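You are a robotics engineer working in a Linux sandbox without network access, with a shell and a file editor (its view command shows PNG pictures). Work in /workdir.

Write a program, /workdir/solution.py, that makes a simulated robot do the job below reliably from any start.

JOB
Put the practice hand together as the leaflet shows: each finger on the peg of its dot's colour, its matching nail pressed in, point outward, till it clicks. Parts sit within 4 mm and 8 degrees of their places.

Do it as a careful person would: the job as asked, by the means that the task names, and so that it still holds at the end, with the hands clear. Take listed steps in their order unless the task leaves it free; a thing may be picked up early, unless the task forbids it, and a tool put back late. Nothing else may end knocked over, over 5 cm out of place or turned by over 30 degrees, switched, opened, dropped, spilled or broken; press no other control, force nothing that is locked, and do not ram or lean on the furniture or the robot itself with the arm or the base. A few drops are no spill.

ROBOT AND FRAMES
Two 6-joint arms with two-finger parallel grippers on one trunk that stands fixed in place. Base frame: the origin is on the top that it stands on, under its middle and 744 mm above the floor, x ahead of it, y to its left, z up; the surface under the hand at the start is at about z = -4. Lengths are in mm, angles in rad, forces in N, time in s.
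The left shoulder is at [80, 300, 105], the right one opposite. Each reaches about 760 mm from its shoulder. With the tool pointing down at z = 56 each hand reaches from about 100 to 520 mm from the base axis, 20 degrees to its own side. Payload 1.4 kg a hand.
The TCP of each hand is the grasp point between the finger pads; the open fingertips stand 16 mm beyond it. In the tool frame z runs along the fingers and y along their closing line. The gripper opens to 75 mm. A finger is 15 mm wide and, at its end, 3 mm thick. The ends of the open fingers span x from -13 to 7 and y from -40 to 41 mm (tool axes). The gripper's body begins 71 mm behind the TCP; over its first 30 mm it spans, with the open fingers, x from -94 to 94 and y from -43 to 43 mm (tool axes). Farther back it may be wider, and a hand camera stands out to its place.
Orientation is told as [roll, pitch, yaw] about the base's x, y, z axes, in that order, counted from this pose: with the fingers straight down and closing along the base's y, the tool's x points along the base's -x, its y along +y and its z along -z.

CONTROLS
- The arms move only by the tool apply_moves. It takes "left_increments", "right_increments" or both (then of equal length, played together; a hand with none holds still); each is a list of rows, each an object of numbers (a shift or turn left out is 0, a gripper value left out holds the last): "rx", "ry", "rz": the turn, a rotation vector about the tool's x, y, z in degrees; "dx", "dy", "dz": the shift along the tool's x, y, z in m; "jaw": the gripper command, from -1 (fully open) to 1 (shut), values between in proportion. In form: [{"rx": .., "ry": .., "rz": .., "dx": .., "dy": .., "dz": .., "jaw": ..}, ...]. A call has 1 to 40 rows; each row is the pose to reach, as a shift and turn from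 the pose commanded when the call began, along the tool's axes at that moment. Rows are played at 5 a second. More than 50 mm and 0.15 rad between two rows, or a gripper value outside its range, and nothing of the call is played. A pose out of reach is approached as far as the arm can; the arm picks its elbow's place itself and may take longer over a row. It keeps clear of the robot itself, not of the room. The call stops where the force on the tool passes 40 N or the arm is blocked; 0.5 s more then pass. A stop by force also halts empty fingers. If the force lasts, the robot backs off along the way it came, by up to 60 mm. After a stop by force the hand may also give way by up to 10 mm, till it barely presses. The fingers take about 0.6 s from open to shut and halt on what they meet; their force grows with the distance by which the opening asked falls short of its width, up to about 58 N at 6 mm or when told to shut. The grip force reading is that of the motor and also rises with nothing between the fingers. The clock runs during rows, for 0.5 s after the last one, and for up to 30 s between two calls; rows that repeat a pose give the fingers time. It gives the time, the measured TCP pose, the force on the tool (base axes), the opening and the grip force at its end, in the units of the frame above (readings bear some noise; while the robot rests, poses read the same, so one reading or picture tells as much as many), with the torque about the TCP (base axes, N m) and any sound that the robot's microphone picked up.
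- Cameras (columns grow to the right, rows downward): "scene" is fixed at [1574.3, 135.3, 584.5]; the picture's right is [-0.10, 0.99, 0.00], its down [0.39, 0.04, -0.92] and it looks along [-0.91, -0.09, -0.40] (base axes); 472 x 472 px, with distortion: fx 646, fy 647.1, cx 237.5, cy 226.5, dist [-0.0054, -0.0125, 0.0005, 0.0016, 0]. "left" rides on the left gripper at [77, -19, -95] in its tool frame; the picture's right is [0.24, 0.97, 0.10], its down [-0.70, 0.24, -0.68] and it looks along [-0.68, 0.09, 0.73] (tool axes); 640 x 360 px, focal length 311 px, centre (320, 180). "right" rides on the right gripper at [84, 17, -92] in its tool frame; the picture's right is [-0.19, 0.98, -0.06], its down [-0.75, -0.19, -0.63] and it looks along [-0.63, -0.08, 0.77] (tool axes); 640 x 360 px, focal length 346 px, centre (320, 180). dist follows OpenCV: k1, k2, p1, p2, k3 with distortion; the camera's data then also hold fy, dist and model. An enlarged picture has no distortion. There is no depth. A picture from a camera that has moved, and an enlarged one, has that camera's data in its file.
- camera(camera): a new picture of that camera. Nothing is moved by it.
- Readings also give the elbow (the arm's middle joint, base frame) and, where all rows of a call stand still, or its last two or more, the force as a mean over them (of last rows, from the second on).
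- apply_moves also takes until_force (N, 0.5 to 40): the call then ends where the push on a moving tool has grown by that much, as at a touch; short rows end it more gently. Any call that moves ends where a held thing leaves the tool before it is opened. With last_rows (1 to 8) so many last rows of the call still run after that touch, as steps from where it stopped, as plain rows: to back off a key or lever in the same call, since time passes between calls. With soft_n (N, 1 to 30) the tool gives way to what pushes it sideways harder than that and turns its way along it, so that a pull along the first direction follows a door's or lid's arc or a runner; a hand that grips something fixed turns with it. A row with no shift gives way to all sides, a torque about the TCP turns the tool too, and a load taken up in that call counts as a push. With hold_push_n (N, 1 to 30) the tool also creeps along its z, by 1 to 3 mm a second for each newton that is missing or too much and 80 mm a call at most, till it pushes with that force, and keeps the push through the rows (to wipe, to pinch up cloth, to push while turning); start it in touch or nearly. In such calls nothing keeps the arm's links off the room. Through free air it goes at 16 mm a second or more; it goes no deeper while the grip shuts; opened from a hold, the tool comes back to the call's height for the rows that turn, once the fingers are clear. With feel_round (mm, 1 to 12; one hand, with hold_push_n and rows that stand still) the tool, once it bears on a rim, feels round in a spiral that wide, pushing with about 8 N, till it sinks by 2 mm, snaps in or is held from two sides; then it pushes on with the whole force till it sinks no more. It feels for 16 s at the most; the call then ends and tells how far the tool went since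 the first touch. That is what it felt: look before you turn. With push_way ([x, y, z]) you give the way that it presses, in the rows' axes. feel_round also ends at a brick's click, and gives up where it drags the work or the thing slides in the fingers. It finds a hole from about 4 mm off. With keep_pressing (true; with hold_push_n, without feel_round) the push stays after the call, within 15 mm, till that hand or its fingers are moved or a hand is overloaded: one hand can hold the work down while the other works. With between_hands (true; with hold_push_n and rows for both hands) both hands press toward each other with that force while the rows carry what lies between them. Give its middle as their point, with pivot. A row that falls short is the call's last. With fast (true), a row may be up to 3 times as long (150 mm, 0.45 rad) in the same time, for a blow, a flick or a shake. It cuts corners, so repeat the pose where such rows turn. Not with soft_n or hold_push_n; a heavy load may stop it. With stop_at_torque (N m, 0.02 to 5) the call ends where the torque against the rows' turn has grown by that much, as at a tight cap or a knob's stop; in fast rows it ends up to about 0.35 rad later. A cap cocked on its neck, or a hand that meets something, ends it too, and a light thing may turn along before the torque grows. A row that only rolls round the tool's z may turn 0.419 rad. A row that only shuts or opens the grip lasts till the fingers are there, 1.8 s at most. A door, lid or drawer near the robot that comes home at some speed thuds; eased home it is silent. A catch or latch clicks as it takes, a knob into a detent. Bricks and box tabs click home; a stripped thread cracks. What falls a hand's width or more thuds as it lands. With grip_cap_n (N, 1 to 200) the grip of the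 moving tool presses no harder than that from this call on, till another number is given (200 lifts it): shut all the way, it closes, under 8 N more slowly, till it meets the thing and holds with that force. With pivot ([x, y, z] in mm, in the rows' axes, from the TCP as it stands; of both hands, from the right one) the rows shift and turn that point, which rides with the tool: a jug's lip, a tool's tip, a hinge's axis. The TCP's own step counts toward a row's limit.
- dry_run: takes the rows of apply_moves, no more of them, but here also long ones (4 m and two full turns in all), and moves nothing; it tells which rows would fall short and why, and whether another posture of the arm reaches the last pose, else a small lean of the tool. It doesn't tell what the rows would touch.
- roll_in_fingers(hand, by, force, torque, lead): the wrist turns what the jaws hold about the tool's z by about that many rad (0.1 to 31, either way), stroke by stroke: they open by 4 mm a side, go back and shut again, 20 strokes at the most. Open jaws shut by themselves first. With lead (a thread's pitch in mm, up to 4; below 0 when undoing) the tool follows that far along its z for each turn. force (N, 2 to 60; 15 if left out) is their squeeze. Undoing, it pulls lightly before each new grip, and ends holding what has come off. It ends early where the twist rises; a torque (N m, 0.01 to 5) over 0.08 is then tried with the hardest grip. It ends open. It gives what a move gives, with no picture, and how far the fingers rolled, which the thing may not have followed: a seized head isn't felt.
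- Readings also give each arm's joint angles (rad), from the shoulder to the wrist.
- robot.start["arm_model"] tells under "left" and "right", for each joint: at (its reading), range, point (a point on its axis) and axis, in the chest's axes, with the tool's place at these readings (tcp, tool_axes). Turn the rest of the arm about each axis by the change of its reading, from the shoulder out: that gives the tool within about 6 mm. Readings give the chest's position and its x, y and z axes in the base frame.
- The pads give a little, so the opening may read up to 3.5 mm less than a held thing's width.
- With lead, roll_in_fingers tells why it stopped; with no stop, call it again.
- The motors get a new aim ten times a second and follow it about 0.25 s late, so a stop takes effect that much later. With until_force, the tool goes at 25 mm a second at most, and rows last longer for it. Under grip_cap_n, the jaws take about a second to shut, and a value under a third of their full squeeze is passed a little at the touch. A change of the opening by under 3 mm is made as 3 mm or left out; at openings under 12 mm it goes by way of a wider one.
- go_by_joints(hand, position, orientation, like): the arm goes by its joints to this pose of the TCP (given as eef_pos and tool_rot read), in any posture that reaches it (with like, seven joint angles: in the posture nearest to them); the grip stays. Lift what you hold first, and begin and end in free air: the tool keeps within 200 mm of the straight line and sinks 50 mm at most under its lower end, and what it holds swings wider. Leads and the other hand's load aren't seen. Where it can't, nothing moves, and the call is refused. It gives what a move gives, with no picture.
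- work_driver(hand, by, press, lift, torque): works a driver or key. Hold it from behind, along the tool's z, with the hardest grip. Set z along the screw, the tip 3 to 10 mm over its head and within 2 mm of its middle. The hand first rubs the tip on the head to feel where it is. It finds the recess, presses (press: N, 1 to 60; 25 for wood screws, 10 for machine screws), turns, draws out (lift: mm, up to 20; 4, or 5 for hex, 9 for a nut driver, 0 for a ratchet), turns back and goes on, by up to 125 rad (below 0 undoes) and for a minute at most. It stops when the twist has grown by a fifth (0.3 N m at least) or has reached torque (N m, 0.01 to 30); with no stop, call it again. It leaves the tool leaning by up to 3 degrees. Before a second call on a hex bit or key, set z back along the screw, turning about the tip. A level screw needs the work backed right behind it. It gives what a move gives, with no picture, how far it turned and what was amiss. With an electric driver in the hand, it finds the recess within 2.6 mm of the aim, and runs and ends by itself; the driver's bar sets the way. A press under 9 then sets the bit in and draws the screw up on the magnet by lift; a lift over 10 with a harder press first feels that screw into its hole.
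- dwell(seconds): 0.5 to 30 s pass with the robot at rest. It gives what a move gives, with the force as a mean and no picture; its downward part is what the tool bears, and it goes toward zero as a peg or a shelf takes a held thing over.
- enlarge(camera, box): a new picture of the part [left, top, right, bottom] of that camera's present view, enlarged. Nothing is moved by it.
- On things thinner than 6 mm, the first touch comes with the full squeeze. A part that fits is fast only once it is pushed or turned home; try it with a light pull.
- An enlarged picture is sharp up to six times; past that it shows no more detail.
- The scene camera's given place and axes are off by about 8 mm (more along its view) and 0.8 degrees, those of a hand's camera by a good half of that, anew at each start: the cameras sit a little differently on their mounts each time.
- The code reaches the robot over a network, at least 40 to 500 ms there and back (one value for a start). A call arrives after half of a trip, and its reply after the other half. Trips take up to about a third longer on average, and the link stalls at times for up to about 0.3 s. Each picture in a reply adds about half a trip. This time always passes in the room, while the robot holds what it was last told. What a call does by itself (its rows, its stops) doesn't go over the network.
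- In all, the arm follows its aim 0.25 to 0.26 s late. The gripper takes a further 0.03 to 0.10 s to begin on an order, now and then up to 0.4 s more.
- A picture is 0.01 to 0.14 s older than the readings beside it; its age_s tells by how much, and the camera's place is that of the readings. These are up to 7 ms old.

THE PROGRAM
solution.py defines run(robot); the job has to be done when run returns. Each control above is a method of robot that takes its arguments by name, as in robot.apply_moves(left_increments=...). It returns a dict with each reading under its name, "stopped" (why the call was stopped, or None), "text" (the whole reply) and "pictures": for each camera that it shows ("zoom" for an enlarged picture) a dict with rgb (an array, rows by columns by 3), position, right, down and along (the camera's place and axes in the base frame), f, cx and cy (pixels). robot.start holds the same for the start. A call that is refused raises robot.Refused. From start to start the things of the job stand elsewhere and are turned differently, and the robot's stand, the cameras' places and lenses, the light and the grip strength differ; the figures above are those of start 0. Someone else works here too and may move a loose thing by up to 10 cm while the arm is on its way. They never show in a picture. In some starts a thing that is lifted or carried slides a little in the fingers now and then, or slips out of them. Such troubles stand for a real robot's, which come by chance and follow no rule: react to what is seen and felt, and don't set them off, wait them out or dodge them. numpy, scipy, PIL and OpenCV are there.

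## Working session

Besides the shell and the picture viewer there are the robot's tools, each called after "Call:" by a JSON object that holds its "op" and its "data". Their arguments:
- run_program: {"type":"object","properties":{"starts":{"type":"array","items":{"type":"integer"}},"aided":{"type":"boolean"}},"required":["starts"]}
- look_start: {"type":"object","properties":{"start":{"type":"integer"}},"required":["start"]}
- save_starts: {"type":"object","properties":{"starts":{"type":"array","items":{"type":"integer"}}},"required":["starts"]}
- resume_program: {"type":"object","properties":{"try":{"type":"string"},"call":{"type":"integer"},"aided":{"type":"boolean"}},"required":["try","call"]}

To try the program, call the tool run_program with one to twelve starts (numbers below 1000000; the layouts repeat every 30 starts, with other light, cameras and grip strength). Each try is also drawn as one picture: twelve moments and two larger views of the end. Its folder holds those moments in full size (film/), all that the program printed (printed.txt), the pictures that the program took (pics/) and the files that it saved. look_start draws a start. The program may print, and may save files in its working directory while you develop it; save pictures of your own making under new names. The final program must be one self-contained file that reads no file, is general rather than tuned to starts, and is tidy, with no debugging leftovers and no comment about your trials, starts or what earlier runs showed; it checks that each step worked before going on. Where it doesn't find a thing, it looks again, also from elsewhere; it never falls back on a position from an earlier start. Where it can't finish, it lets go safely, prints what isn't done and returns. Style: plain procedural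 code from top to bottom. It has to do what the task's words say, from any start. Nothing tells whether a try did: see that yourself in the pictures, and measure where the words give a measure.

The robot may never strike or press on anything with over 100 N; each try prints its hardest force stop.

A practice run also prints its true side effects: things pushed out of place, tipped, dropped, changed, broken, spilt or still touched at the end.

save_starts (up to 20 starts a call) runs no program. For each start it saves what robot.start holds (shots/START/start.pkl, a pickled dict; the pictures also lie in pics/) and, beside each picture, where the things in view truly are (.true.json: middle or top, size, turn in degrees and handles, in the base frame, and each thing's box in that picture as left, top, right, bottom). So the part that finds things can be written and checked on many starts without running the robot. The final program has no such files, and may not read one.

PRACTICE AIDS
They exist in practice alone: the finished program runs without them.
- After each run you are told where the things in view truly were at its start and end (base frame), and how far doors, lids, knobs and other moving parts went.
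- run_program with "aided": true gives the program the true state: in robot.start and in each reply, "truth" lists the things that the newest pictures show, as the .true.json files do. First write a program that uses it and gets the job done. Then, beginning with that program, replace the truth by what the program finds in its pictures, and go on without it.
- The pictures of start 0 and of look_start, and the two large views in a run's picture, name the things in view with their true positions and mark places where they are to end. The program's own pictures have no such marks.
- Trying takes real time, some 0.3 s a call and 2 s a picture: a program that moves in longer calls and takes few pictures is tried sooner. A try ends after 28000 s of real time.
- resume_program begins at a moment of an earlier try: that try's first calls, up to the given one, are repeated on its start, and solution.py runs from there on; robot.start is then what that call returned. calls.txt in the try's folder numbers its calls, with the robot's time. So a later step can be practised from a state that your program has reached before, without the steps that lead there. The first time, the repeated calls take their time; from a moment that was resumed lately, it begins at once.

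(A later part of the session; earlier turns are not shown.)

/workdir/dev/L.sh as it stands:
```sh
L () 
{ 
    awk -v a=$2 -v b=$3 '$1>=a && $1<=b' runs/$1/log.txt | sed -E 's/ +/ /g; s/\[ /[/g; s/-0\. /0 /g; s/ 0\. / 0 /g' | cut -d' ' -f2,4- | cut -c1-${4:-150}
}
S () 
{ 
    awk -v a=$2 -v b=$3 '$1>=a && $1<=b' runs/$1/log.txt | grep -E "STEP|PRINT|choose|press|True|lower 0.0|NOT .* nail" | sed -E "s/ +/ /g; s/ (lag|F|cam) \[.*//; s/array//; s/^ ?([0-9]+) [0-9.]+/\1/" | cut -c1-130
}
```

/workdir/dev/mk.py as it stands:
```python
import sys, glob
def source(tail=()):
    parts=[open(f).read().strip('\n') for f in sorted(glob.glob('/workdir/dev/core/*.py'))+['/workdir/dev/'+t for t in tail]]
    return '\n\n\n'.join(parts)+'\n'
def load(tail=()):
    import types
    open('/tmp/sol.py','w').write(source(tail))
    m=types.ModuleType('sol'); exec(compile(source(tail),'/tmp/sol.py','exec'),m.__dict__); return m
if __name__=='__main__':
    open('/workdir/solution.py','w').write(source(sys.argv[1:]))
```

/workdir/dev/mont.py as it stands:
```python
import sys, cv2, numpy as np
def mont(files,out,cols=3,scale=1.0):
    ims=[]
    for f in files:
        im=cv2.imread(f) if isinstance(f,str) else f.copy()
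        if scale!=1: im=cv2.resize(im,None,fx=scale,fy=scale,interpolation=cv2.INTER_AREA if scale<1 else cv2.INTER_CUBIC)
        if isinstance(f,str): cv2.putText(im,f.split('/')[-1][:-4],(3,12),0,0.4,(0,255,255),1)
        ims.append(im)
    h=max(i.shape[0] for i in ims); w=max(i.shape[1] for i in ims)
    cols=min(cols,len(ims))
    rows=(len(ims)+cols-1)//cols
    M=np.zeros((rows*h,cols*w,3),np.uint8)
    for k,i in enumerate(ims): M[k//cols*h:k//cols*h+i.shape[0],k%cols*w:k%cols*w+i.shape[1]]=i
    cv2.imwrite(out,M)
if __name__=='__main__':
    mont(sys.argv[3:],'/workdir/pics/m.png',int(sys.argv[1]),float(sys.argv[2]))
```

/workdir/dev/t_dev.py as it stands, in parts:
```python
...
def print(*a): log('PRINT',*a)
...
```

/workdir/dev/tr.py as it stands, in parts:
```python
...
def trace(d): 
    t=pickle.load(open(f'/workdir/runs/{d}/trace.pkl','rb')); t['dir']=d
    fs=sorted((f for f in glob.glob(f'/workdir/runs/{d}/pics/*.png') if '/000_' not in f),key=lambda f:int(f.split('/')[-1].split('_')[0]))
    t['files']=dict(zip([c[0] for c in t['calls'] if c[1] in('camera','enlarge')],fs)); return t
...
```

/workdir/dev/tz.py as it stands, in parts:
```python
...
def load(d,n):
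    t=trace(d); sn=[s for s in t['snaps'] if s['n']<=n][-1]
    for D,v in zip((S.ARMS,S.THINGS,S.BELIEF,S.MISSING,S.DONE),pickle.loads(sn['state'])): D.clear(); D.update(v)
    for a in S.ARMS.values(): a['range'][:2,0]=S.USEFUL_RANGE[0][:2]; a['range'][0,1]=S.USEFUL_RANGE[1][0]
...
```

```bash
cd /workdir/dev; ls *.py | tr '\n' ' '; cat t_rec.py; ls ../runs | tail -22 | tr '\n' ' '; grep -l "b85\|base64" *.py
```

```text
calls.py edge.py fake.py gt.py ident.py k.py kin.py mk.py mont.py off.py ortho.py pl.py plot.py pr.py shapes.py smoke.py sub.py t.py t_dev.py t_drag.py t_drop.py t_ins.py t_rec.py t_survey.py t_top.py tb.py tc.py tc2.py tcov.py td.py tf.py tg.py th.py ti.py ti2.py tk.py tk2.py tl.py tm.py tm2.py tn.py tn2.py tp.py tq.py tr.py ts.py tst.py tt.py tv.py tz.py viz.py x0.py x1.py x2.py import pickle, time, traceback
_REC=dict(n=0,truth={},calls=[],snaps=[],clock=0)
_LOG=open('log.txt','w')
np.set_printoptions(precision=2,suppress=True,linewidth=220)
import builtins
def log(*a): builtins.print('%4d %6.1f'%(_REC['n'],_REC['clock']),*a,file=_LOG,flush=True)
class _Rec:
    def __init__(s,r):
        s.r=r; s.start=r.start; s.Refused=r.Refused
        for t in r.start.get('truth',[]): _REC['truth'][t['name']]=dict(t,n=0)
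    def __getattr__(s,k):
        def call(**kw):
            if _REC['n']>_REC.get('limit',1700): raise KeyError('dev limit')
            _REC['n']+=1; r=getattr(s.r,k)(**kw); _REC['clock']=r.get('clock',_REC['clock'])
            for t in r.get('truth') or []: _REC['truth'][t['name']]=dict(t,n=_REC['n'])
            for c,p in r.get('pictures',{}).items(): p['file']='%03d_%s.png'%(_REC['n'],c)
            _REC['calls'].append((_REC['n'],k,kw,{a:b for a,b in r.items() if a!='pictures'}))
            extra=[l for l in r['text'].split('\n') if k in('apply_moves','dwell','go_by_joints') and l.strip() and not l.startswith(('left','right','clock','chest','head','stops so'))]
            if extra or r['stopped']: log('TEXT',extra,r['stopped'])
            return r
        return call
_develop,_sharpen,_measure,_find,_fit,_play=develop,sharpen,measure,find,fit,play
def develop(p): return dict(_develop(p),file=p.get('file'))
def _strip(ps): return [{k:v for k,v in p.items() if k!='rgb'} for p in ps]
def sharpen(v): v['tiles']=_strip(v['pictures']); return _sharpen(v)
def _snap(kind,v,args):
    _REC['snaps'].append(dict(n=_REC['n'],kind=kind,args=args,truth=dict(_REC['truth']),state=pickle.dumps((ARMS,THINGS,BELIEF,MISSING,DONE)),
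        view=dict(hand=v['hand'],pictures=v.get('tiles') or _strip(v['pictures']),big='tiles' in v)))
def d6(T): return untwist(T)*[1,1,1,57.3,57.3,57.3]
def fit(*a,**k):
    r=_fit(*a,**k); _REC['sh']={**_REC.get('sh',{}),**r[2]}; return r
def _sh(): return ' '.join('%s:%d'%(n[:2]+n.split()[-1][0],100*s) for n,s in _REC['sh'].items())
def measure(v,names,*a,**k):
    _snap('measure',v,(list(names),a,k)); _REC['sh']={}; n=list(names)[0]; C=camera_pose(v); P=local_pose(n) if n in THINGS else None
    r=_measure(v,names,*a,**k)
    if 'tiles' not in v or _REC['sh']: log('  measure',v['hand'][0],_sh(),'' if n in r else 'NOT '+n,'cam',d6(np.linalg.inv(C)@camera_pose(v))[:3].round(1),'' if P is None else d6(np.linalg.inv(P)@local_pose(n)).round(1))
    return r
def find(v,name,*a,**k):
    _snap('find',v,name); _REC['sh']={}; r=_find(v,name,*a,**k)
    if r or _REC['sh']: log('  find',v['hand'][0],name,r,_sh(),(THINGS[name]['parent'],d6(rigid(place_of(name))).round()) if r else '')
    return r
def play(robot,hand,postures,*a,**k):
    try: return _play(robot,hand,postures,*a,**k)
    finally:
        if _REC['calls']: _REC['calls'][-1][3].update(hand=hand,cmd=postures[-1],q=ARMS[hand]['q'],tool=place_of(hand))
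def _save():
    pickle.dump({k:_REC[k] for k in('calls','snaps')},open('trace.pkl','wb'))
023_start90 023_start97 024_start117 024_start118 024_start120 024_start123 024_start130 024_start132 024_start136 024_start139 024_start143 024_start150 025_start151 025_start153 025_start154 025_start155 025_start158 025_start160 025_start162 025_start164 025_start173 025_start180 
```

```bash
cd /workdir/dev; ls -la t_drag.py t_top.py t_drop.py; cat t_drag.py; cat t_top.py | head -20; grep -l -i "drag" ../runs/*/log.txt | head; cat tr.py
```

```text
-rw-r--r-- 1 agent agent 1691 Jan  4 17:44 t_drag.py
-rw-r--r-- 1 agent agent 1977 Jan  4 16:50 t_drop.py
-rw-r--r-- 1 agent agent  138 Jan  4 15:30 t_top.py
def drag(robot, name):
    colour = name.split()[0]
    ends = moved(place_of(name), [(0, 0, FINGER_TOP), (0, 22 - FINGER[colour][0], NAIL_BED)])
    hand, end = min(itertools.product(HANDS, ends), key=lambda o: np.linalg.norm(ARMS[o[0]]['foot'] - o[1]))
    out = unit((end - ARMS[hand]['foot']) * [1, 1, 0])
    room, balls = surroundings(hand, [name]), hand_balls(hand, 0)
    for tilt, roll in itertools.product(np.arange(.3, 1.25, .05), (0, .5, -.5, 1, -1, 1.5, -1.5)):
        tool = at(*end, np.arctan2(out[1], out[0])) @ turn(1, -tilt) @ DOWN @ at(z=-JAW_TIP, yaw=roll)
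        if trouble(hand, at(*8 * out) @ tool, room, balls, 8) < 1: break
    else: return log('no drag', name)
    log('DRAG', name, hand, tilt, roll, end)
    grip = np.linalg.solve(rigid(place_of(name)), tool)
    travel(robot, hand, aim(hand, at(z=HOVER) @ tool))
    loosen(name, [1.5, 1.5, 0, 0, 0, 0.03]); measure(close_view(robot, hand, outline_of(name)), [name])
    tool = rigid(place_of(name)) @ grip
    set_jaws(robot, hand, 3)
    lower(robot, hand, tool, (20, 10))
    for d in range(0, 101, 20):
        press(robot, hand, at(*-d * out) @ tool, end - d * out, 5)
        if d in (0, 100): robot.camera(camera='scene'); robot.camera(camera=hand)
    rise(robot, hand); set_jaws(robot, hand, 50)
    MISSING.add(name); look_around(robot, hand, end - 80 * out, 260, [name])
def _run(robot):
    wake(robot); survey(robot)
    for name in PARTS[:5]:
        if min(np.linalg.norm((a['foot'] - place_of(name)[:3, 3])[:2]) for a in ARMS.values()) > 530:
            try: drag(robot, name)
            except RuntimeError as e: print(e); recover(robot)
    for h in HANDS: travel(robot,h,ARMS[h]['rest'])
_click=click_in
def click_in(robot,hand,name,goal,forces): _click(robot,hand,name,goal,forces if forces[0]==4 or name[0] in 'ty' else ())
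../runs/020_start0/log.txt
../runs/020_start27/log.txt
../runs/020_start3/log.txt
import mk,pickle,cv2,glob,numpy as np,viz
from mont import mont
np.set_printoptions(precision=2,suppress=True,linewidth=200)
S=mk.load()
def trace(d): 
    t=pickle.load(open(f'/workdir/runs/{d}/trace.pkl','rb')); t['dir']=d
    fs=sorted((f for f in glob.glob(f'/workdir/runs/{d}/pics/*.png') if '/000_' not in f),key=lambda f:int(f.split('/')[-1].split('_')[0]))
    t['files']=dict(zip([c[0] for c in t['calls'] if c[1] in('camera','enlarge')],fs)); return t
def restore(t,sn):
    for D,v in zip((S.ARMS,S.THINGS,S.BELIEF,S.MISSING,S.DONE),pickle.loads(sn['state'])): D.clear(); D.update(v)
    v=dict(sn['view']); v['pictures']=[dict(p,rgb=cv2.imread(t['files'][int(p['file'].split('_')[0])])[...,::-1].copy()) for p in v['pictures']]
    if v['big']: S.sharpen(v)
    return v
def snap(t,n,k=0): return [s for s in t['snaps'] if s['n']==n and s['kind']!='plan'][k]
if __name__=='__main__':
    import sys; t=trace(sys.argv[1]); ims=[]
    for n in map(int,sys.argv[3:]):
        sn=snap(t,n); v=restore(t,sn)
        if v['big']: ims.append(cv2.resize(viz.overlay(S,v,list(S.THINGS)),(640,360),interpolation=cv2.INTER_AREA)); continue
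        names,a,k=sn['args']; print(n,S.measure(v,names,*a,**k)); ims+=[viz.overlay(S,v,names,j) for j in range(len(v['pictures']))]
    mont(ims,'/workdir/pics/m.png',2 if len(ims)<5 else 4,float(sys.argv[2]))
```

```bash
cd /workdir; for r in 020_start0 020_start3 020_start27; do echo == $r; grep -E "DRAG|no drag|press|PRINT" runs/$r/log.txt | sed -E 's/ +/ /g' | cut -c1-130 | head -30; python3 - $r <<'E'
import pickle,sys
t=pickle.load(open('/workdir/runs/%s/trace.pkl'%sys.argv[1],'rb')); last={}
for n,k,kw,r in t['calls']:
    for x in r.get('truth') or []:
        v=(x['centre'],x['yaw'],x['tilt'])
        if ('finger' in x['name'] or 'thumb' in x['name']) and last.get(x['name'],v)!=v: print(n,x['name'],last[x['name']],'->',v)
        last[x['name']]=v
E
done
```

```text
== 020_start0
 110 82.9 DRAG teal finger right 0.8499999999999999 1.5 [ 726.3 -115.7 19.79]
 119 104.5 press 5 -2.2 [-0.3 0.2 -2.2] [ 0.1 -0.3 0.4] F [0.8, -0.2, 5.3] 3.7 rel 
 122 106.7 press 5 -19.5 [ -3.4 -0. -19.5] [ 1.6 -0.2 0.5] F [4.9, 1.8, 2.3] 3.7 rel 
 123 108.6 press 5 -19.4 [ -2.9 0.1 -19.4] [ 1.6 -0.4 0.4] F [3.6, 1.3, 2.5] 3.7 rel 
 124 110.4 press 5 -19.3 [ -2.8 -0.5 -19.2] [ 2. -0.6 0.4] F [3.2, -0.2, 3.1] 3.7 rel 
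 125 112.2 press 5 -19.0 [ -4. 0.1 -19. ] [ 2.1 -0.6 0.2] F [3.3, 1.9, 2.0] 3.7 rel 
 126 114.0 press 5 -18.8 [ -4.3 -0.4 -18.8] [ 2.3 -0.6 0.2] F [3.8, 0.8, 2.3] 3.7 rel 
 141 120.0 DRAG blue finger right 0.3 0 [ 552.76 -222.37 11.34]
 148 132.0 press 5 -0.8 [-3.2 -0.7 -0.8] [-0. 0.6 0. ] F [0.9, 0.3, 6.3] 3.1 rel 
 151 133.9 press 5 -2.3 [ 6.1 0.4 -2.3] [-0. -1. 0.1] F [3.0, 0.6, 4.2] 3.1 rel 
 152 135.7 press 5 -10.7 [ 4.2 0.4 -10.7] [ 0. -0.1 0.1] F [4.1, 0.6, 1.6] 3.1 rel 
 153 137.5 press 5 -10.7 [ 5. 0.3 -10.7] [ 0. -0.1 0. ] F [4.3, 0.5, 2.3] 3.1 rel 
 154 139.2 press 5 -10.7 [ 2.7 -0.1 -10.7] [0. 0.6 0.2] F [2.2, 2.2, 1.7] 3.1 rel 
 155 141.0 press 5 -10.3 [ 0.4 -0.3 -10.3] [0.1 0.9 0.1] F [2.1, 0.0, -0.8] 3.1 rel 
 170 148.9 DRAG purple finger right 0.7 1.5 [ 703.94 -183.09 19.78]
 178 166.1 press 5 -11.2 [ -9.4 -1.8 -11.1] [ 2.5 -0. -0.2] F [-4.1, -0.2, 1.8] 3.7 rel 
 181 168.3 press 5 -19.1 [ -5.5 -1.6 -19. ] [ 2.2 -0.4 -0.1] F [2.9, 1.4, 2.5] 3.4 rel 
 182 170.2 press 5 -18.9 [ -6.2 -1.4 -18.8] [ 2.4 -0.4 -0.1] F [3.7, 0.2, 2.7] 3.7 rel 
 183 172.0 press 5 -19.1 [ -6.5 -1.6 -19. ] [ 2.5 -0.4 -0.1] F [3.4, 1.8, 1.9] 3.4 rel 
 184 173.8 press 5 -18.8 [ -8.5 -2.2 -18.7] [ 2.9 -0.4 0. ] F [3.3, 0.5, 2.1] 3.7 rel 
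 185 175.6 press 5 -18.9 [ -7.4 -1.2 -18.8] [ 2.8 -0.4 -0.1] F [2.9, 1.6, 2.1] 3.7 rel 
 201 187.6 DRAG red finger right 0.35 1.5 [579.95 -91.91 19.78]
 209 202.8 press 5 -2.3 [-4. -3.5 -2.3] [ 1.1 -0.2 0.2] F [4.2, 1.4, 5.1] 2.7 rel 
 212 204.9 press 5 -6.6 [-3.8 -3.3 -6.6] [ 1.4 -0.3 0.4] F [1.6, 1.2, 2.8] 2.7 rel 
 213 206.7 press 5 -19.9 [ -8. -5.2 -19.9] [ 3.1 -0.2 0.4] F [2.7, 1.7, 1.0] 2.7 rel 
 214 208.4 press 5 -19.7 [-10.6 -6. -19.7] [ 3.5 -0.2 0.5] F [2.3, 1.3, 0.3] 2.7 rel 
 215 210.2 press 5 -19.6 [-10.8 -5.9 -19.6] [ 3.8 -0.3 0.3] F [2.0, 0.7, 0.4] 2.7 rel 
 216 212.0 press 5 -19.6 [-12.7 -6.1 -19.6] [ 3.9 -0.2 0.3] F [2.6, 0.0, 2.0] 2.7 rel 
122 practice middle finger ([763.0, -98.0, 5.0], 114.0, 0) -> ([764.0, -98.0, 5.0], 114.0, 0)
151 practice ring finger ([588.0, -211.0, 5.0], -71.0, 0) -> ([581.0, -212.0, 18.0], -71.0, 19)
152 practice ring finger ([581.0, -212.0, 18.0], -71.0, 19) -> ([580.0, -200.0, 5.0], -70.0, 0)
178 practice little finger ([715.0, -202.0, 5.0], 18.0, 0) -> ([718.0, -201.0, 5.0], 18.0, 0)
184 practice ring finger ([580.0, -200.0, 5.0], -70.0, 0) -> ([560.0, -199.0, 5.0], -73.0, 0)
185 practice ring finger ([560.0, -199.0, 5.0], -73.0, 0) -> ([557.0, -198.0, 5.0], -70.0, 0)
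212 practice thumb ([602.0, -81.0, 5.0], 118.0, 0) -> ([591.0, -87.0, 21.0], 117.0, 36)
213 practice thumb ([591.0, -87.0, 21.0], 117.0, 36) -> ([594.0, -86.0, 5.0], 116.0, 0)
== 020_start3
 107 74.2 DRAG blue finger right 0.3 1.5 [558.68 -96.56 20.03]
 116 94.6 press 5 -1.0 [-3.5 -1.9 -1. ] [ 1. -0.3 -0.1] F [1.7, 0.7, 6.9] 4.0 rel 
 119 96.8 press 5 -0.6 [ 8.9 3.4 -0.6] [-1.6 -0.4 -0.1] F [2.9, 0.2, 5.6] 4.0 rel 
 120 98.5 press 5 0.1 [9.7 3.2 0.1] [-1.6 -0.5 0.2] F [4.5, 2.0, 4.2] 4.3 rel 
 121 100.3 press 5 -0.2 [ 9.6 4.3 -0.3] [-1.4 -0.4 0.3] F [2.2, 0.9, 4.5] 4.3 rel 
 122 102.1 press 5 -0.2 [ 9. 4.5 -0.2] [-1.4 -0.3 0.4] F [2.5, 0.9, 4.9] 4.3 rel 
 123 104.0 press 5 -0.6 [ 9.2 4.4 -0.6] [-1.4 -0.3 0.4] F [3.3, 1.5, 4.4] 4.0 rel 
 138 110.3 DRAG purple finger right 0.6499999999999999 1 [ 677.59 -242.15 20.01]
 145 122.5 press 5 -7.0 [-6.3 -1.4 -6.9] [ 1.5 1. -0.3] F [-1.5, -0.9, 4.7] 3.4 rel 
 148 124.7 press 5 -16.7 [ -0.3 -1.3 -16.6] [ 1.4 0.5 -0.1] F [4.1, 1.1, 2.2] 2.8 rel 
 149 126.5 press 5 -16.5 [ -1.4 -2.4 -16.5] [ 1.6 0.4 -0.3] F [4.4, 0.8, 2.1] 3.1 rel 
 150 128.3 press 5 -16.4 [ -1.8 -2.2 -16.3] [ 1.8 0.4 -0.6] F [3.2, 1.1, 1.5] 3.1 rel 
 151 130.1 press 5 -16.1 [ -2.6 -2.7 -16. ] [ 2.1 0.3 -0.5] F [3.8, 2.6, 1.3] 3.1 rel 
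 152 131.9 press 5 -16.1 [ -3.3 -2.7 -16.1] [ 2.3 0.5 -0.6] F [3.8, 1.6, 1.3] 3.1 rel 
119 practice ring finger ([587.0, -119.0, 7.0], 57.0, 0) -> ([583.0, -120.0, 16.0], 58.0, 15)
120 practice ring finger ([583.0, -120.0, 16.0], 58.0, 15) -> ([565.0, -125.0, 16.0], 59.0, 20)
121 practice ring finger ([565.0, -125.0, 16.0], 59.0, 20) -> ([546.0, -132.0, 16.0], 59.0, 19)
122 practice ring finger ([546.0, -132.0, 16.0], 59.0, 19) -> ([527.0, -139.0, 16.0], 59.0, 19)
123 practice ring finger ([527.0, -139.0, 16.0], 59.0, 19) -> ([511.0, -145.0, 15.0], 58.0, 19)
126 practice ring finger ([511.0, -145.0, 15.0], 58.0, 19) -> ([516.0, -140.0, 7.0], 56.0, 0)
145 practice little finger ([677.0, -226.0, 7.0], -176.0, 0) -> ([679.0, -226.0, 7.0], -176.0, 0)
== 020_start27
 106 103.3 DRAG teal finger right 0.7 1.5 [660.31 -24.28 20.3 ]
 114 129.1 press 5 0.3 [-0.3 -0.5 0.3] [ 0.2 -0.1 0.3] F [2.0, 0.2, 6.8] 3.7 rel 
 117 132.3 press 5 0.7 [6.6 2.7 0.7] [-1.5 -0.3 0.4] F [3.7, 1.2, 5.2] 3.5 rel 
 118 134.6 press 5 0.8 [6.6 2.9 0.8] [-1.5 -0.4 0.5] F [4.5, 2.4, 5.9] 3.5 rel 
 119 136.8 press 5 0.6 [5.7 3.2 0.5] [-1.4 -0.3 0.6] F [2.9, 1.5, 6.2] 3.5 rel 
 120 138.8 press 5 0.8 [5.7 3.5 0.8] [-1.1 -0.2 0.6] F [2.6, 1.1, 4.8] 3.5 rel 
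 121 140.9 press 5 1.1 [5.8 3.5 1. ] [-1.3 -0.2 0.5] F [3.9, 1.3, 4.9] 3.5 rel 
 136 149.1 DRAG blue finger right 0.39999999999999997 1.5 [ 621.04 -187.91 11.66]
 143 166.0 press 5 0.3 [-4. -0.8 0.3] [1.1 0.1 0.1] F [-0.9, 0.7, 5.8] 3.8 rel 
 146 169.3 press 5 -0.3 [ 7.1 0.7 -0.3] [-1.1 -0.3 0.1] F [3.2, -0.2, 4.7] 3.8 rel 
 147 171.3 press 5 -10.3 [ 7.7 0.1 -10.2] [-0.4 -0.6 0.2] F [4.7, 2.2, 2.4] 3.5 rel 
 148 173.4 press 5 -9.7 [ 6.4 -0.6 -9.7] [-0.2 -0.7 0.2] F [7.4, 1.6, 2.6] 3.5 rel 
 149 175.4 press 5 -9.6 [ 5.7 -1.8 -9.6] [ 0.1 -0.9 0.3] F [4.3, 1.5, 2.3] 3.5 rel 
 150 177.4 press 5 -9.8 [ 6. -2.1 -9.8] [ 0.2 -1. 0.2] F [3.6, 2.3, 2.1] 3.7 rel 
 166 191.0 DRAG yellow finger right 0.35 1.5 [ 592.84 -117.93 20.34]
 174 213.2 press 5 -2.7 [-4. -3.6 -2.7] [ 1.4 -0.2 0.2] F [-4.3, -1.6, 6.0] 3.8 rel 
 177 216.5 press 5 -2.0 [ 7. 0.4 -2. ] [-1.1 -0.6 0.1] F [4.4, 2.2, 5.0] 3.5 rel 
 178 218.5 press 5 -1.7 [ 6.4 2. -1.8] [-1.1 -0.6 0.2] F [2.4, 0.6, 3.0] 3.5 rel 
 179 220.5 press 5 -1.9 [ 7.1 1.3 -1.9] [-1. -0.6 0.4] F [2.9, 1.5, 4.6] 3.5 rel 
 180 222.6 press 5 -1.6 [ 6.3 0.9 -1.6] [-0.9 -0.6 0.3] F [3.2, 1.6, 4.5] 3.5 rel 
 181 224.6 press 5 -1.6 [ 5.6 1.5 -1.6] [-0.7 -0.5 0.3] F [1.8, 1.1, 4.5] 3.7 rel 
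114 practice middle finger ([684.0, -50.0, 3.0], 52.0, 0) -> ([686.0, -49.0, 3.0], 53.0, 0)
117 practice middle finger ([686.0, -49.0, 3.0], 53.0, 0) -> ([675.0, -53.0, 3.0], 53.0, 1)
118 practice middle finger ([675.0, -53.0, 3.0], 53.0, 1) -> ([656.0, -59.0, 3.0], 54.0, 1)
119 practice index finger ([602.0, -96.0, 3.0], 152.0, 0) -> ([600.0, -99.0, 3.0], 153.0, 0)
119 practice middle finger ([656.0, -59.0, 3.0], 54.0, 1) -> ([637.0, -66.0, 3.0], 55.0, 0)
120 practice index finger ([600.0, -99.0, 3.0], 153.0, 0) -> ([590.0, -110.0, 3.0], 159.0, 0)
120 practice middle finger ([637.0, -66.0, 3.0], 55.0, 0) -> ([620.0, -72.0, 3.0], 57.0, 0)
121 practice index finger ([590.0, -110.0, 3.0], 159.0, 0) -> ([581.0, -122.0, 3.0], 168.0, 0)
121 practice middle finger ([620.0, -72.0, 3.0], 57.0, 0) -> ([603.0, -79.0, 3.0], 60.0, 0)
124 practice middle finger ([603.0, -79.0, 3.0], 60.0, 0) -> ([602.0, -79.0, 3.0], 60.0, 0)
143 practice ring finger ([649.0, -197.0, 3.0], -100.0, 0) -> ([650.0, -197.0, 3.0], -100.0, 0)
146 practice ring finger ([650.0, -197.0, 3.0], -100.0, 0) -> ([642.0, -199.0, 19.0], -99.0, 24)
147 practice ring finger ([642.0, -199.0, 19.0], -99.0, 24) -> ([667.0, -181.0, 2.0], -38.0, 90)
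174 practice index finger ([581.0, -122.0, 3.0], 168.0, 0) -> ([581.0, -123.0, 3.0], 168.0, 0)
177 practice index finger ([581.0, -123.0, 3.0], 168.0, 0) -> ([573.0, -125.0, 3.0], 168.0, 0)
178 practice index finger ([573.0, -125.0, 3.0], 168.0, 0) -> ([554.0, -130.0, 3.0], 166.0, 0)
179 practice index finger ([554.0, -130.0, 3.0], 166.0, 0) -> ([536.0, -136.0, 3.0], 165.0, 0)
180 practice index finger ([536.0, -136.0, 3.0], 165.0, 0) -> ([516.0, -143.0, 3.0], 164.0, 0)
181 practice index finger ([516.0, -143.0, 3.0], 164.0, 0) -> ([497.0, -150.0, 3.0], 172.0, 0)
184 practice index finger ([497.0, -150.0, 3.0], 172.0, 0) -> ([496.0, -150.0, 3.0], 174.0, 0)
```

```bash
cd /workdir; . dev/L.sh; S 025_start162 375 525 | cut -c1-150 | grep -v "rir:\|lel:" | head -70
```

```text
376 press 1 -0.0 [-0.7 -0.4 -0. ] [0.2 0. 0.1]
380 STEP pick red finger right [ 0. -14. 4.5] p0 r0 k0 t None
394 lower 0.0 +0 [-0.2 -0.5 0.2] [0.1 0.1 0.1]
398 STEP insert red finger right [ -0. -14.5 4. ] p0 r0 k0 t
411 press 0 0.8 [-0.2 -0.2 0.9] [0. 0. 0.2]
412 press 4 0.6 [-0.4 -0.2 0.6] [-0. 0.1 0.1]
413 press 11 -0.0 [-0.7 -0.7 -0.1] [ 0.1 -0.1 0.2]
414 press 2 0.8 [-0.4 -0.1 0.9] [-0.1 0.2 0.1]
419 STEP look_for teal nail 0
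431 STEP look_for teal nail 1
442 STEP look_for teal nail 2
454 STEP look_for teal nail 3
465 STEP look_for teal nail 4
477 STEP look_for teal nail 5
488 STEP look_for teal nail 6
500 STEP look_for teal nail 7
511 find r teal nail True ten:49 (None, ([ 163., -461., 1., -37., -31., -94.]))
511 STEP pick teal nail right [-1.2 -2.8 5.3] p-8 r-30 k0 t None
520 measure r ten:52 NOT teal nail
520 PRINT the teal nail is not where it was
521 STEP look_for teal nail 0
```

```bash
cd /workdir; grep -E "STEP|PRINT|nail|ten:|bln:|lower 0" runs/025_start162/log.txt | awk '$1>=500 && $1<=900' | sed -E 's/ +/ /g; s/ cam \[[^]]*\]//; s/ lag .*//' | cut -c1-140 | cut -d' ' -f2,4- | grep -v "find . \(red\|yellow\|purple\)" | head -120
```

```text
500 STEP look_for teal nail 7
511 find r teal nail True ten:49 (None, array([ 163., -461., 1., -37., -31., -94.]))
511 STEP pick teal nail right [-1.2 -2.8 5.3] p-8 r-30 k0 t None
515 measure r ten:69 [-4.1 7.4 4.7 0.6 16.8 1.4]
520 measure r ten:52 NOT teal nail [-0. 0. 0. -0. -0. 0.]
520 PRINT the teal nail is not where it was
521 STEP look_for teal nail 0
533 find r teal nail False ten:29 
533 find r blue nail False bln:42 
533 STEP look_for teal nail 1
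544 find r teal nail False ten:32 
544 find r blue nail False bln:17 
545 STEP look_for teal nail 2
556 find r teal nail False ten:46 
556 find r blue nail False bln:40 
556 STEP look_for teal nail 3
567 find r teal nail False ten:29 
567 find r blue nail False bln:55 
567 STEP look_for teal nail 4
578 find r blue nail False bln:41 
578 STEP look_for teal nail 5
589 find r teal nail True ten:31 (None, array([ 176., -458., 1., -24., -24., -89.]))
589 STEP pick teal nail right [ 0. -2.3 8.7] p-8 r0 k0 t None
594 measure r ten:76 [ 0.7 -2.4 -0.4 2. 1.8 -2.1]
599 measure r ten:80 [ 1.7 0.7 -0.8 -0.1 -0. -0.3]
606 lower 0.0 +4 [-6.9 -3.5 2.1] [ 1.6 1.8 -0.3]
606 PRINT something is in the way of the right hand
607 STEP pick teal nail right [ 0. -2.4 7.8] p-8 r0 k0 t None
611 measure r ten:59 NOT teal nail [-0. 0. -0. -0. 0. -0.]
611 PRINT the teal nail is not where it was
612 STEP look_for teal nail 0
625 find r teal nail True ten:67 (None, array([ 169., -457., 9., -130., -124., 0.]))
625 find r blue nail True bln:33 (None, array([ 279., -526., 1., 12., -12., -89.]))
625 STEP pick teal nail right [-0. -2.6 7.8] p-8 r-180 k0 t None
630 measure r ten:90 [ 1.3 -2.2 -0.3 -3.7 -0.6 -0.4]
635 measure r ten:93 [-0.4 0.5 -0.1 -0.4 -0.1 -0.1]
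642 lower 0.0 +4 [-1.7 -0.3 13. ] [ 0.5 0.4 -0. ]
642 PRINT something is in the way of the right hand
643 STEP pick teal nail right [ 0. -2.6 7.8] p-8 r180 k0 t None
647 measure r ten:93 [-0.6 -1. -0.2 0. -0. 0.1]
652 measure r ten:92 [-0.5 -0.1 -0.1 0.1 -0.1 -0.1]
659 lower 0.0 +4 [-0.9 -0.7 12.8] [0.6 0.3 0. ]
659 PRINT something is in the way of the right hand
660 STEP pick teal nail right [ 0. -2.6 7.8] p-8 r180 k0 t None
664 measure r ten:92 [ 0. -0.6 -0.1 0.2 -0. 0.1]
669 measure r ten:94 [-0.2 0.2 -0.1 0.1 -0.1 -0.1]
676 lower 0.0 +4 [-1.7 -0.2 11.6] [0.3 0.6 0. ]
676 PRINT something is in the way of the right hand
677 STEP pick teal nail right [ 0. -15.6 7.2] p-8 r180 k0 r None
682 measure r ten:75 [-0.9 -0.8 -0.1 0.3 0.2 -0.1]
687 measure r ten:73 [ 0.4 -0.6 -0.1 0.1 0.3 0. ]
694 lower 0.0 +4 [-0.3 0.2 1.3] [ 0. -0.2 -0.1]
698 measure r ten:68 NOT teal nail [-0. -0. 0. 0. 0. 0.]
698 choose teal nail True [ 0.1 -17.8 7.2] p-9 r-177 k-2 r
698 STEP hand_over teal nail right [ 0.1 -17.8 7.2] p-9 r-177 k-2 r -> [ 0. -2.5 6.1] p0 r0 k0 t [350. -3. 324.]
702 measure r ten:77 [ 0. 0.6 -0.5 -0. -1.1 0.1]
707 measure l ten:75 [ 0.3 1.2 0.8 0.5 -0.6 0. ]
712 measure l ten:85 [ 0.3 -0.1 -0.1 1.1 -0.9 -0.2]
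715 lower 0.0 +0 [-0.8 0.2 0.2] [ 0.1 -0.1 -0. ]
720 measure l ten:81 [ 0.1 0.3 0.3 1.7 -0.5 -0.1]
720 STEP set_down teal nail left [-0.1 -2. 5.9] p-1 r0 k0 t [244. 0. 1. 10. 14. 106.]
724 measure l ten:97 [-0. 0.1 -0.1 0.2 0.2 -0.1]
732 measure l ten:97 [ 0.2 0. -0.1 -0. 0. 0.4]
732 STEP pick teal nail right [ 0. -2.5 6.1] p0 r0 k0 r None
738 measure r ten:100 [ 1. 1.9 -0.6 0.2 -0.1 -0.4]
743 measure r ten:100 [ 0.3 0.2 -0.1 -0. -0.1 -0. ]
746 lower 0.0 +0 [ 0. 0.1 -0.4] [0.2 0. 0.2]
750 measure r ten:100 [ 0.5 0.1 -0.1 0.1 0.5 0.4]
750 STEP insert teal nail right [ 0.1 -2.2 5.5] p0 r0 k0 r
753 measure r ten:96 [ 0. 0. 0. -0.1 -0.3 -0.1]
755 measure r ten:96 tef:98 yef:89 puf:100 bob:99 blf:94 [ 0. 0. 0. -0. -0.1 -0.1]
759 measure r ten:98 tef:94 yef:92 puf:98 bob:99 blf:98 [ 0. 0.1 0.1 0.1 -0.1 -0. ]
773 measure r ten:93 tef:100 yef:90 puf:98 bob:99 blf:97 [-0.2 0.2 0.5 -0.1 0.4 0.4]
773 SEATED teal nail [-0.2 0.2 0.5 -0.1 0.4 0.4] 1
773 STEP pick blue nail right [ 0. -2.4 6.8] p8 r0 k0 r None
778 measure r bln:45 NOT blue nail [-0. -0. 0. -0. 0. 0.]
778 PRINT the blue nail is not where it was
779 STEP look_for blue nail 0
791 find r blue nail True bln:41 (None, array([ 273., -522., 1., 32., 31., -87.]))
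791 STEP pick blue nail right [ 0.3 -2.6 6.4] p-8 r20 k0 t None
796 measure r bln:47 NOT blue nail [ 0. 0. -0. -0. 0. 0.]
796 PRINT the blue nail is not where it was
798 STEP look_for blue nail 0
811 find r blue nail False bln:37 
811 STEP look_for blue nail 1
822 measure r ten:83 [ 0. -0. -0. -0.1 -0.1 0. ]
822 find r blue nail False bln:39 
822 STEP look_for blue nail 2
833 find r blue nail True bln:33 (None, array([ 273., -529., 1., -17., -17., -90.]))
833 STEP pick blue nail right [ 0. -2.6 7.1] p-16 r0 k0 t None
837 measure r bln:79 [ 1.2 2.7 -0.3 -0.5 0.3 -0.5]
842 measure r bln:85 [ 0.7 -0.3 -0.2 0.5 0.1 -0.2]
849 lower 0.0 +4 [-6.1 -5. 13.8] [2. 0.8 0.1]
849 PRINT something is in the way of the right hand
850 STEP pick blue nail right [ 0. -2.6 7.1] p-16 r0 k0 t None
854 measure r bln:16 NOT blue nail [-0. -0. -0. -0. 0. -0.]
854 PRINT the blue nail is not where it was
855 STEP look_for blue nail 0
867 find r blue nail False bln:45 
867 STEP look_for blue nail 1
878 find r blue nail False bln:31 
878 STEP look_for blue nail 2
889 measure r yen:53 NOT yellow nail [ 0. -0. 0. 0. 0. 0.]
889 find r blue nail False bln:4 
889 STEP look_for blue nail 3
900 measure r ten:87 [-0. -0. -0. 0. 0. 0.]
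900 measure r yen:2 NOT yellow nail [-0. 0. 0. -0. -0. 0.]
900 find r blue nail True bln:92 (None, array([ 267., -535., 1., 12., -11., -82.]))
900 STEP pick blue nail right [ 0. -2.5 6.1] p0 r0 k0 r None
```

```bash
cd /workdir; grep -E "holder" runs/025_start162/log.txt | sed -E 's/ +/ /g' | cut -c1-120 | head -40; cat dev/core/45_search.py; cat dev/tf.py dev/tg.py
```

```text
 53 38.4 find r holder False hoh:48 
 147 118.5 find r holder True hoh:100 (None, array([ 569., -461., 0., 0., -0., -117.]))
# ---------------------------------------------------------------- finding things by their colours

ALIKE = {'jaw': 'black', 'dim': 'black', 'white': 'grey', 'slot': 'skin'}
KIND = np.array([PAINTS.index(ALIKE.get(paint, paint)) for paint in PAINTS])
VIVID, HIDDEN = [PAINTS.index(colour) for colour in COLOURS], len(PAINTS)
DULL = [PAINTS.index(paint) for paint in ('table', 'black', 'jaw', 'grey', 'dim', 'white')]
ON_TABLE, FALLEN = [60, 60, .2, .002, .002, .3], [60, 60, .5, .05, .1, .3]  # how unsure a new find's pose is
FLOORS = {None: 0.0, 'board': PLATE_TOP, 'holder': 5.1}  # what a part may lie on, and its height
# A thing is looked for at patches of one paint: their middles on the thing, and their areas in mm2.
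MARKS = {'board': [(-14, 57, 35)], 'holder': [(0, 0, 5)], 'leaflet': [on_leaflet(126, 70), on_leaflet(-20, 70)]}
AREAS = {'board': (3000, 20000), 'holder': (5000, 30000), 'leaflet': (400, 8000),
         'finger': (500, 6000), 'nail': (60, 1200)}


def sharpen(view):
    """Join a view's enlarged pictures into one large picture with the colours of the whole."""
    whole = view['pictures'][0]
    large = dict(f=3 * whole['f'], middle=3 * whole['middle'] + 1, size=3 * whole['size'])
    rgb = cv2.resize(whole['rgb'], None, fx=3, fy=3)
    large['rgb'] = rgb.copy()
    for tile in view['pictures'][1:]:
        zoom = large['f'] / tile['f']
        paste = np.c_[zoom * np.eye(2), large['middle'] - zoom * tile['middle']]
        part, cover = (cv2.warpAffine(image, paste, rgb.shape[1::-1])
                       for image in (tile['rgb'], np.full(tile['rgb'].shape[:2], 255, np.uint8)))
        part, inside = part[cover == 255], cover == 255
        large['rgb'][inside] = np.minimum(part * np.median((rgb[inside] + 1.0) / (part + 1.0), axis=0), 255)
    view['pictures'] = [large]
    view['kinds'] = kinds_seen(view)
    return view


def nearest_tone(tone, known):
    return np.argmax(tone @ known.T - (known ** 2).sum(1) / 2, axis=-1)


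def kinds_seen(view):
    """The kind of paint that each pixel shows, in the light that the table tells. The jaws hide some.

    Colours are told by their hue, which holds in shade too, and dull paints also by their brightness.
    """
    picture = view['pictures'][0]
    tone = tones(cv2.GaussianBlur(picture['rgb'], (0, 0), 1.0))
    some, table = tone[::8, ::8].reshape(-1, 3), TONE[0]
    for _ in range(4):
        table = np.average(some, 0, np.exp(-(((some - table) / [.1, .07, .3]) ** 2).sum(1)) + 1e-9)
    glossy = tones(np.array([PAINT[colour] for colour in COLOURS]) * 0.8 + 62)
    known = np.vstack([TONE, glossy]) + np.float32((table - TONE[0]) * [.5, .3, 1])
    known[0] = table
    kinds = np.r_[KIND, VIVID][nearest_tone(tone[..., :2], known[:, :2])]
    kinds = np.where(np.isin(kinds, DULL), KIND[DULL][nearest_tone(tone, known[DULL])], kinds)
    return blot_out(view, kinds.astype(np.uint8), HANDS, KIND)


def blot_out(view, kinds, names, which, border=1):
    """A copy of a view's kinds of paint in which the pieces of some kinds of these things are hidden."""
    picture, cover = view['pictures'][0], np.zeros_like(kinds)
    for _, piece, _, uv, depth in pieces_shown(picture, scene_of(view, names)):
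        if KIND[piece['paint']] in which:
            hull = cv2.convexHull(np.clip(uv, -20000, 20000).astype(np.int32))
            cv2.fillConvexPoly(cover, hull, 1)
            cv2.polylines(cover, [hull], True, 1, int(2 * border * picture['f'] / max(depth.mean(), 100)) + 1)
    return np.where((cover > 0) & np.isin(kinds, which), HIDDEN, kinds).astype(np.uint8)


def kinds_at(view, uv):
    return cv2.remap(view['kinds'], uv.astype(np.float32), None, cv2.INTER_NEAREST, borderValue=HIDDEN)


def overview(robot, hand):
    """A view that is sharp all over, for finding things."""
    view = take_view(robot, hand)
    measure(view, [hand])
    size = view['pictures'][0]['size']
    for tile in itertools.product((1, 3, 5), repeat=2):
        enlarge(robot, view, size * tile / 6, size[1] / 6)
    return sharpen(view)


def telling(name, kinds):
    """The kinds of paint as they count for finding a thing: to a part, black and grey are just ground."""
    return kinds * ~np.isin(kinds, [PAINTS.index('black'), PAINTS.index('grey')]) if name in PARTS else kinds


def pattern(name, lie):
    """Points on and around a thing that lies like this, seen from above, and their kinds of paint."""
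    lens, above = dict(f=2000, middle=np.full(2, 500), size=np.full(2, 1000)), DOWN @ at(z=-2000)
    bodies = [(SHAPES[name][0], above @ lie)]
    bodies += [(SHAPES[other][0], above @ lie @ np.linalg.solve(place_of(name), place_of(other)))
               for other in riders(name) if other != name]
    corners = pixels(lens, moved(above @ lie, corners_of(name)))
    step = max(np.ptp(corners, axis=0).max() / 90, 1)
    grid = np.stack(np.meshgrid(*map(np.arange, corners.min(0) - 12 * step, corners.max(0) + 12 * step, [step] * 2)), -1)
    paint, owner, depth = first_hits(lens, grid.reshape(-1, 2), pieces_shown(lens, bodies))
    points = moved(np.linalg.inv(above), rays(lens, grid.reshape(-1, 2)) * np.minimum(depth, 2000)[:, None])
    away = cv2.distanceTransform((owner < 0).astype(np.uint8).reshape(grid.shape[:2]), cv2.DIST_L2, 3).ravel()
    kinds = telling(name, KIND[paint])
    groups = np.where(np.isin(kinds, VIVID), VIVID[0], kinds)
    usable = (owner >= 0) | ((away > 5 / step) & (away < 5 / step + 5) & (name != 'leaflet'))
    members = [np.flatnonzero(usable & (groups == group)) for group in np.unique(groups)]
    picks = [CHANCE.choice(group, 80) for group in members if len(group) * step ** 2 > 40]
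    return points[picks, :], kinds[np.array(picks)]


def likeness(view, points, kinds, spots):
    """How well a pattern fits a view at each of some spots: x, y, z, yaw and size."""
    flat = (points[..., 0] + 1j * points[..., 1]).ravel() * np.exp(1j * spots[:, 3:4])
    world = np.stack([flat.real, flat.imag, points[..., 2].ravel() + 0 * flat.real], -1) * spots[:, None, 4:]
    uv = pixels(view['pictures'][0], moved(np.linalg.inv(camera_pose(view)), world + spots[:, None, :3]))
    seen = kinds_at(view, uv).reshape(-1, *kinds.shape)
    shares = (seen == kinds).mean(2) / np.maximum((seen != HIDDEN).mean(2), 0.6)
    return (shares + 0.05).prod(1) ** (1 / len(kinds)) - 0.05


def blobs(view, name, kind, areas):
    """The patches of a kind of paint that may be this thing: their pixel and what lies under them."""
    picture, camera = view['pictures'][0], camera_pose(view)
    mask = cv2.morphologyEx((view['kinds'] == kind).astype(np.uint8), cv2.MORPH_OPEN, np.ones((3, 3)))
    _, _, stats, middles = cv2.connectedComponentsWithStats(mask)
    fall = np.maximum(-rays(picture, middles) @ camera[2, :3], 0.01)
    area = stats[:, cv2.CC_STAT_AREA] * (camera[2, 3] / picture['f']) ** 2 / fall ** 3
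    middles = middles[(area > areas[0]) & (area < areas[1])]
    large = [other for other in THINGS if other not in PARTS and name in PARTS]
    plates = [(pieces[:1], T) for pieces, T in scene_of(view, large)]
    under = [(large + [None])[owner] for owner in first_hits(picture, middles, pieces_shown(picture, plates))[1]]
    return [(middle, floor) for middle, floor in zip(middles, under) if floor in FLOORS]


def best_spot(view, model, spots, spread):
    """Breed spots from those where a pattern fits best. Gives the best one and how well it fits."""
    for shrink in (1, 1, 1, 0.8, 0.6, 0.4, 0.3, 0.2, 0):
        scores = likeness(view, *model, spots)
        best = spots[np.argsort(-scores)[:5]]
        spots = np.vstack([best, CHANCE.normal(np.repeat(best, 20, axis=0), spread * shrink)])
        if scores.max() < 0.5 - 0.4 * shrink:
            break
    return best[0], scores.max()


def lies(name, parent):
    """The poses in which a thing may rest on a top, or lean on what stands there, the usual one first."""
    if name not in PARTS:
        return [np.eye(4)]
    if name.endswith('finger'):
        tumbles = [turn(1, quarters * np.pi / 2) for quarters in range(4)]
    else:
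        tumbles = [turn(0, 0.26)] + [turn(1, roll) for roll in (np.pi, 0.72, -0.72, np.pi / 2, -np.pi / 2)]
        tumbles += [turn(0, pitch) for pitch in (0.6, 0.95, -0.5) if parent]
    rests = [at(z=-moved(T, skin_of(name))[:, 2].min()) @ T for T in tumbles]
    return [at(z=STAND_FLOOR - FLOORS[parent])] * (parent == 'holder') + rests


def likely_places(view, name, fallen):
    """Where a view may show a thing, the likeliest first: what it lies on, its pose, and how unsure that is."""
    colour, sort = name.split()[0], name.split()[-1]
    camera, size = camera_pose(view), size_of(name)
    spread = np.array([4, 4, 0, 0.1, 0.01] if name in PARTS else [14, 14, 0, 0.1, 0.02])
    kind = PAINTS.index({'nail': colour, 'holder': 'grey'}.get(sort, 'skin'))
    view = dict(view, kinds=telling(name, view['kinds']))
    if fallen:
        known = [other for other in THINGS if not MISSING.keys() & carriers(other)]
        view['kinds'] = blot_out(view, view['kinds'], known, [kind, PAINTS.index('skin')], 2)
    patches, places = blobs(view, name, kind, AREAS[sort]), []
    for parent in dict.fromkeys(floor for _, floor in patches):
        for number, lie in enumerate(lies(name, parent)[:None if fallen else 1]):
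            model, marks = pattern(name, lie), moved(lie, MARKS.get(name) or [middle_of(name)])
            doubt = np.multiply(FALLEN, [1, 1, 6, 3, 3, 1]) if fallen and parent else FALLEN if number else ON_TABLE
            for middle in (middle for middle, floor in patches if floor == parent):
                way, spots = camera[:3, :3] @ rays(view['pictures'][0], middle[None])[0], []
                for mark, yaw in itertools.product(marks, np.arange(36) * np.pi / 18):
                    mark = moved(at(z=FLOORS[parent], yaw=yaw), mark) * size
                    x, y, _ = camera[:3, 3] + way * (mark[2] - camera[2, 3]) / way[2] - mark
                    if name != 'leaflet' or np.sin(np.arctan2(y, x) - yaw) > 0.3:  # it faces the robot
                        spots.append([x, y, FLOORS[parent] * size, yaw, size])
                spot, score = best_spot(view, model, np.array(spots), spread)
                for flip in (0, np.pi) if name in PARTS else (0,):
                    T = at(*spot[:4]) @ scaled(size) @ at(*marks[0], flip) @ at(*-marks[0]) @ lie
                    places.append((score, parent, T, doubt))
    least = 0.45 if fallen else 0.7 if name == 'holder' else 0.58
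    places = [place for place in places if place[0] > least and np.linalg.norm(place[2][:3, 3]) < 950]
    places.sort(key=lambda place: -place[0])
    places = [place[1:] for place in places[:20 if fallen else 6]]
    return places_in_seat(name) + places if fallen and seat_of(name)[0] in THINGS else places


def places_in_seat(name):
    """How a part may stand in its seat: home, proud of it, or tipped over its front rim."""
    return [(seat_of(name)[0], seat_pose(name) @ at(z=z) @ turn(0, pitch) @ scaled(size_of(name)),
             [.5, 10 * tilt, 2, tilt, tilt / 2, .03])
            for z, pitch, tilt in ((0, 0, .04), (3, 0.1, .15), (5, 0.55, .15), (6, 0.9, .15))]


def places_in_jaws(name):
    """How a held part may sit now: as believed, or squared up between the jaws, by its width or its height."""
    hand, local = THINGS[name]['parent'], local_pose(name)
    middle, along = moved(local, middle_of(name) * size_of(name) + 2.5 * UP * name.endswith('nail')), local[:3, 1]
    pivot = middle + along * (along @ ((0, 0, 11) - middle))
    poses = [local]
    for axis in np.vstack([local[:3, ::2].T, -local[:3, ::2].T]):
        if axis[1] > 0.3:
            square = unit(np.cross(axis, (0, 1, 0)) + 1e-9) * np.arccos(min(axis[1], 1))
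            poses += [twist([*pivot * (1, 0, 1), 0, swing, 0]) @ twist([0, 0, 0, *square]) @ at(*-pivot) @ local
                      for swing in (0, -0.35, 0.35)]
    slid = [(hand, place_of(hand) @ T @ scaled(size_of(name)), [4, .7, 4, .1, .15, .08]) for T in poses]
    return [(hand, place_of(name), None)] + slid


def misfit(view, name, x):
    """How much of a part shows the wrong colour. A finger has to show its own dot or, rolled over, show whole."""
    picture, bodies = view['pictures'][0], scene_of(view, dict.fromkeys([name, *THINGS]), x)
    corners = pixels(picture, moved(bodies[0][1], corners_of(name)))
    uv = np.stack(np.meshgrid(*np.linspace(corners.min(0), corners.max(0), 90).T), -1)
    paint, owner, _ = first_hits(picture, uv.reshape(-1, 2), pieces_shown(picture, bodies))
    seen, colour, finger = kinds_at(view, uv).ravel()[owner == 0], PAINTS.index(name.split()[0]), 'finger' in name
    own, foreign = seen == colour, np.isin(seen, VIVID) & (seen != colour)
    wrong = (own != (paint[owner == 0] == colour)) * (5 if finger else 2) + 10 * foreign
    upright = rigid(place_of(name, x))[2, 2] > 0.8
    wrong[seen == HIDDEN] = 4 * (finger and not upright)
    share = wrong.sum() / max((seen != HIDDEN).sum(), 1)
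    another = own.sum() < foreign.sum() + 20 if upright else share > 0.3
    return np.inf if finger and another else share


def choose(view, name, places):
    """Fit a thing to a view from each of some places, and believe the best fit if it is good enough.

    A place without a spread refines the present belief. A later place has to fit clearly better.
    """
    belief, things = dict(BELIEF), dict(THINGS)
    best = -np.inf, belief, things
    for parent, T, spread in places:
        BELIEF.update(x=belief['x'].copy(), cov=belief['cov'].copy())
        local = rigid(np.linalg.solve(place_of(parent), T) if parent else T)
        if spread is not None:
            put(name, parent, local, spread)
        guess = BELIEF['x'].copy()
        guess[BELIEF['slot'][name]] = untwist(np.linalg.solve(THINGS[name]['local'], local))
        x, cov, shares = fit(view, [name], 5 if name in PARTS else 20, guess)
        share = shares.get(name, 0) - 0.05 * (spread is not None)
        wrong = misfit(view, name, x) if name in PARTS and parent not in HANDS else 0
        if share > enough(name) and share - wrong > best[0] + 0.01:
            best = share - wrong, dict(x=x, cov=cov), dict(THINGS)
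        THINGS.clear()
        THINGS.update(things)
    BELIEF.update(best[1])
    THINGS.update(best[2])
    return best[2] is not things


def find(view, name):
    """Look for a thing all over a view. A part that has gone missing may lie any way up."""
    if name in MISSING:
        fallen = name in PARTS and (name in THINGS or MISSING[name] > 3)
        return choose(view, name, likely_places(view, name, fallen))
    places = []
    for parent, T, spread in likely_places(view, name, False):
        shifts = np.linalg.norm(moved(T - place_of(name), corners_of(name)), axis=1)
        unmoved = parent == THINGS[name]['parent'] and shifts.max() < doubt_of(view, name) + 3
        if np.linalg.norm((T - place_of(name))[:3, 3]) < 250:
            places.append((parent, T, None if unmoved else spread))
    return choose(view, name, places)
# debug one find: tf.py RUN:n:name ...
import sys,numpy as np
from tr import *
np.set_printoptions(precision=2,suppress=True,linewidth=200)
bs,ft,bl,mf=S.best_spot,S.fit,S.blobs,S.misfit
for a in sys.argv[1:]:
    d,n,name=a.split(':'); t=trace(d); n=int(n)
    sn=[s for s in t['snaps'] if s['n']==n and s['kind']=='find' and s['args']==name][0]; v=restore(t,sn); B=[];F=[]
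    def best_spot(*a): r=bs(*a); B.append(r); return r
    def fit(*a): r=ft(*a); T=S.place_of(name,r[0]); F.append('%d@%d,%d,%d'%(100*r[2].get(name,0),*T[:2,3],np.degrees(S.heading(T)))); return r
    def misfit(*a): r=mf(*a); F[-1]+=' m%.2f'%r; return r
    S.best_spot,S.fit,S.misfit=best_spot,fit,misfit; sz=S.unknowns('size'); r=S.find(v,name)
    print(a,r,'size',sz,'cam',S.camera_pose(v)[:3,3].round(),len(B),['%.2f@%d,%d,%d'%(s,p[0],p[1],np.degrees(p[3])) for p,s in sorted(B,key=lambda b:-b[1])[:4]],F[:6])
# replay all finds of one part: tg.py RUN name from to
import sys,time,numpy as np
from tr import *
d,name,a,b=sys.argv[1:]; t=trace(d); ft,mf=S.fit,S.misfit
for sn in t['snaps']:
    if sn['kind']!='find' or sn['args']!=name or not int(a)<=sn['n']<=int(b): continue
    v=restore(t,sn); F=[]; t0=time.time()
    def fit(*a): r=ft(*a); T=S.rigid(S.place_of(name,r[0])); F.append([r[2].get(name,0),0,np.degrees(S.heading(T)),np.degrees(np.arcsin(T[2,1])),np.degrees(np.arctan2(-T[2,0],T[2,2]))]); return r
    def misfit(*a): r=mf(*a); F[-1][1]=r; return r
    S.fit,S.misfit=fit,misfit; r=S.find(v,name); F.sort(key=lambda f:f[1]-f[0])
    print(sn['n'],int(r),S.moved(S.place_of(name),S.middle_of(name)).round() if r else '','%.0fs'%(time.time()-t0),' | '.join('%d-%d y%d p%d r%d'%(100*f[0],100*f[1],*f[2:]) for f in F[:4]))
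```

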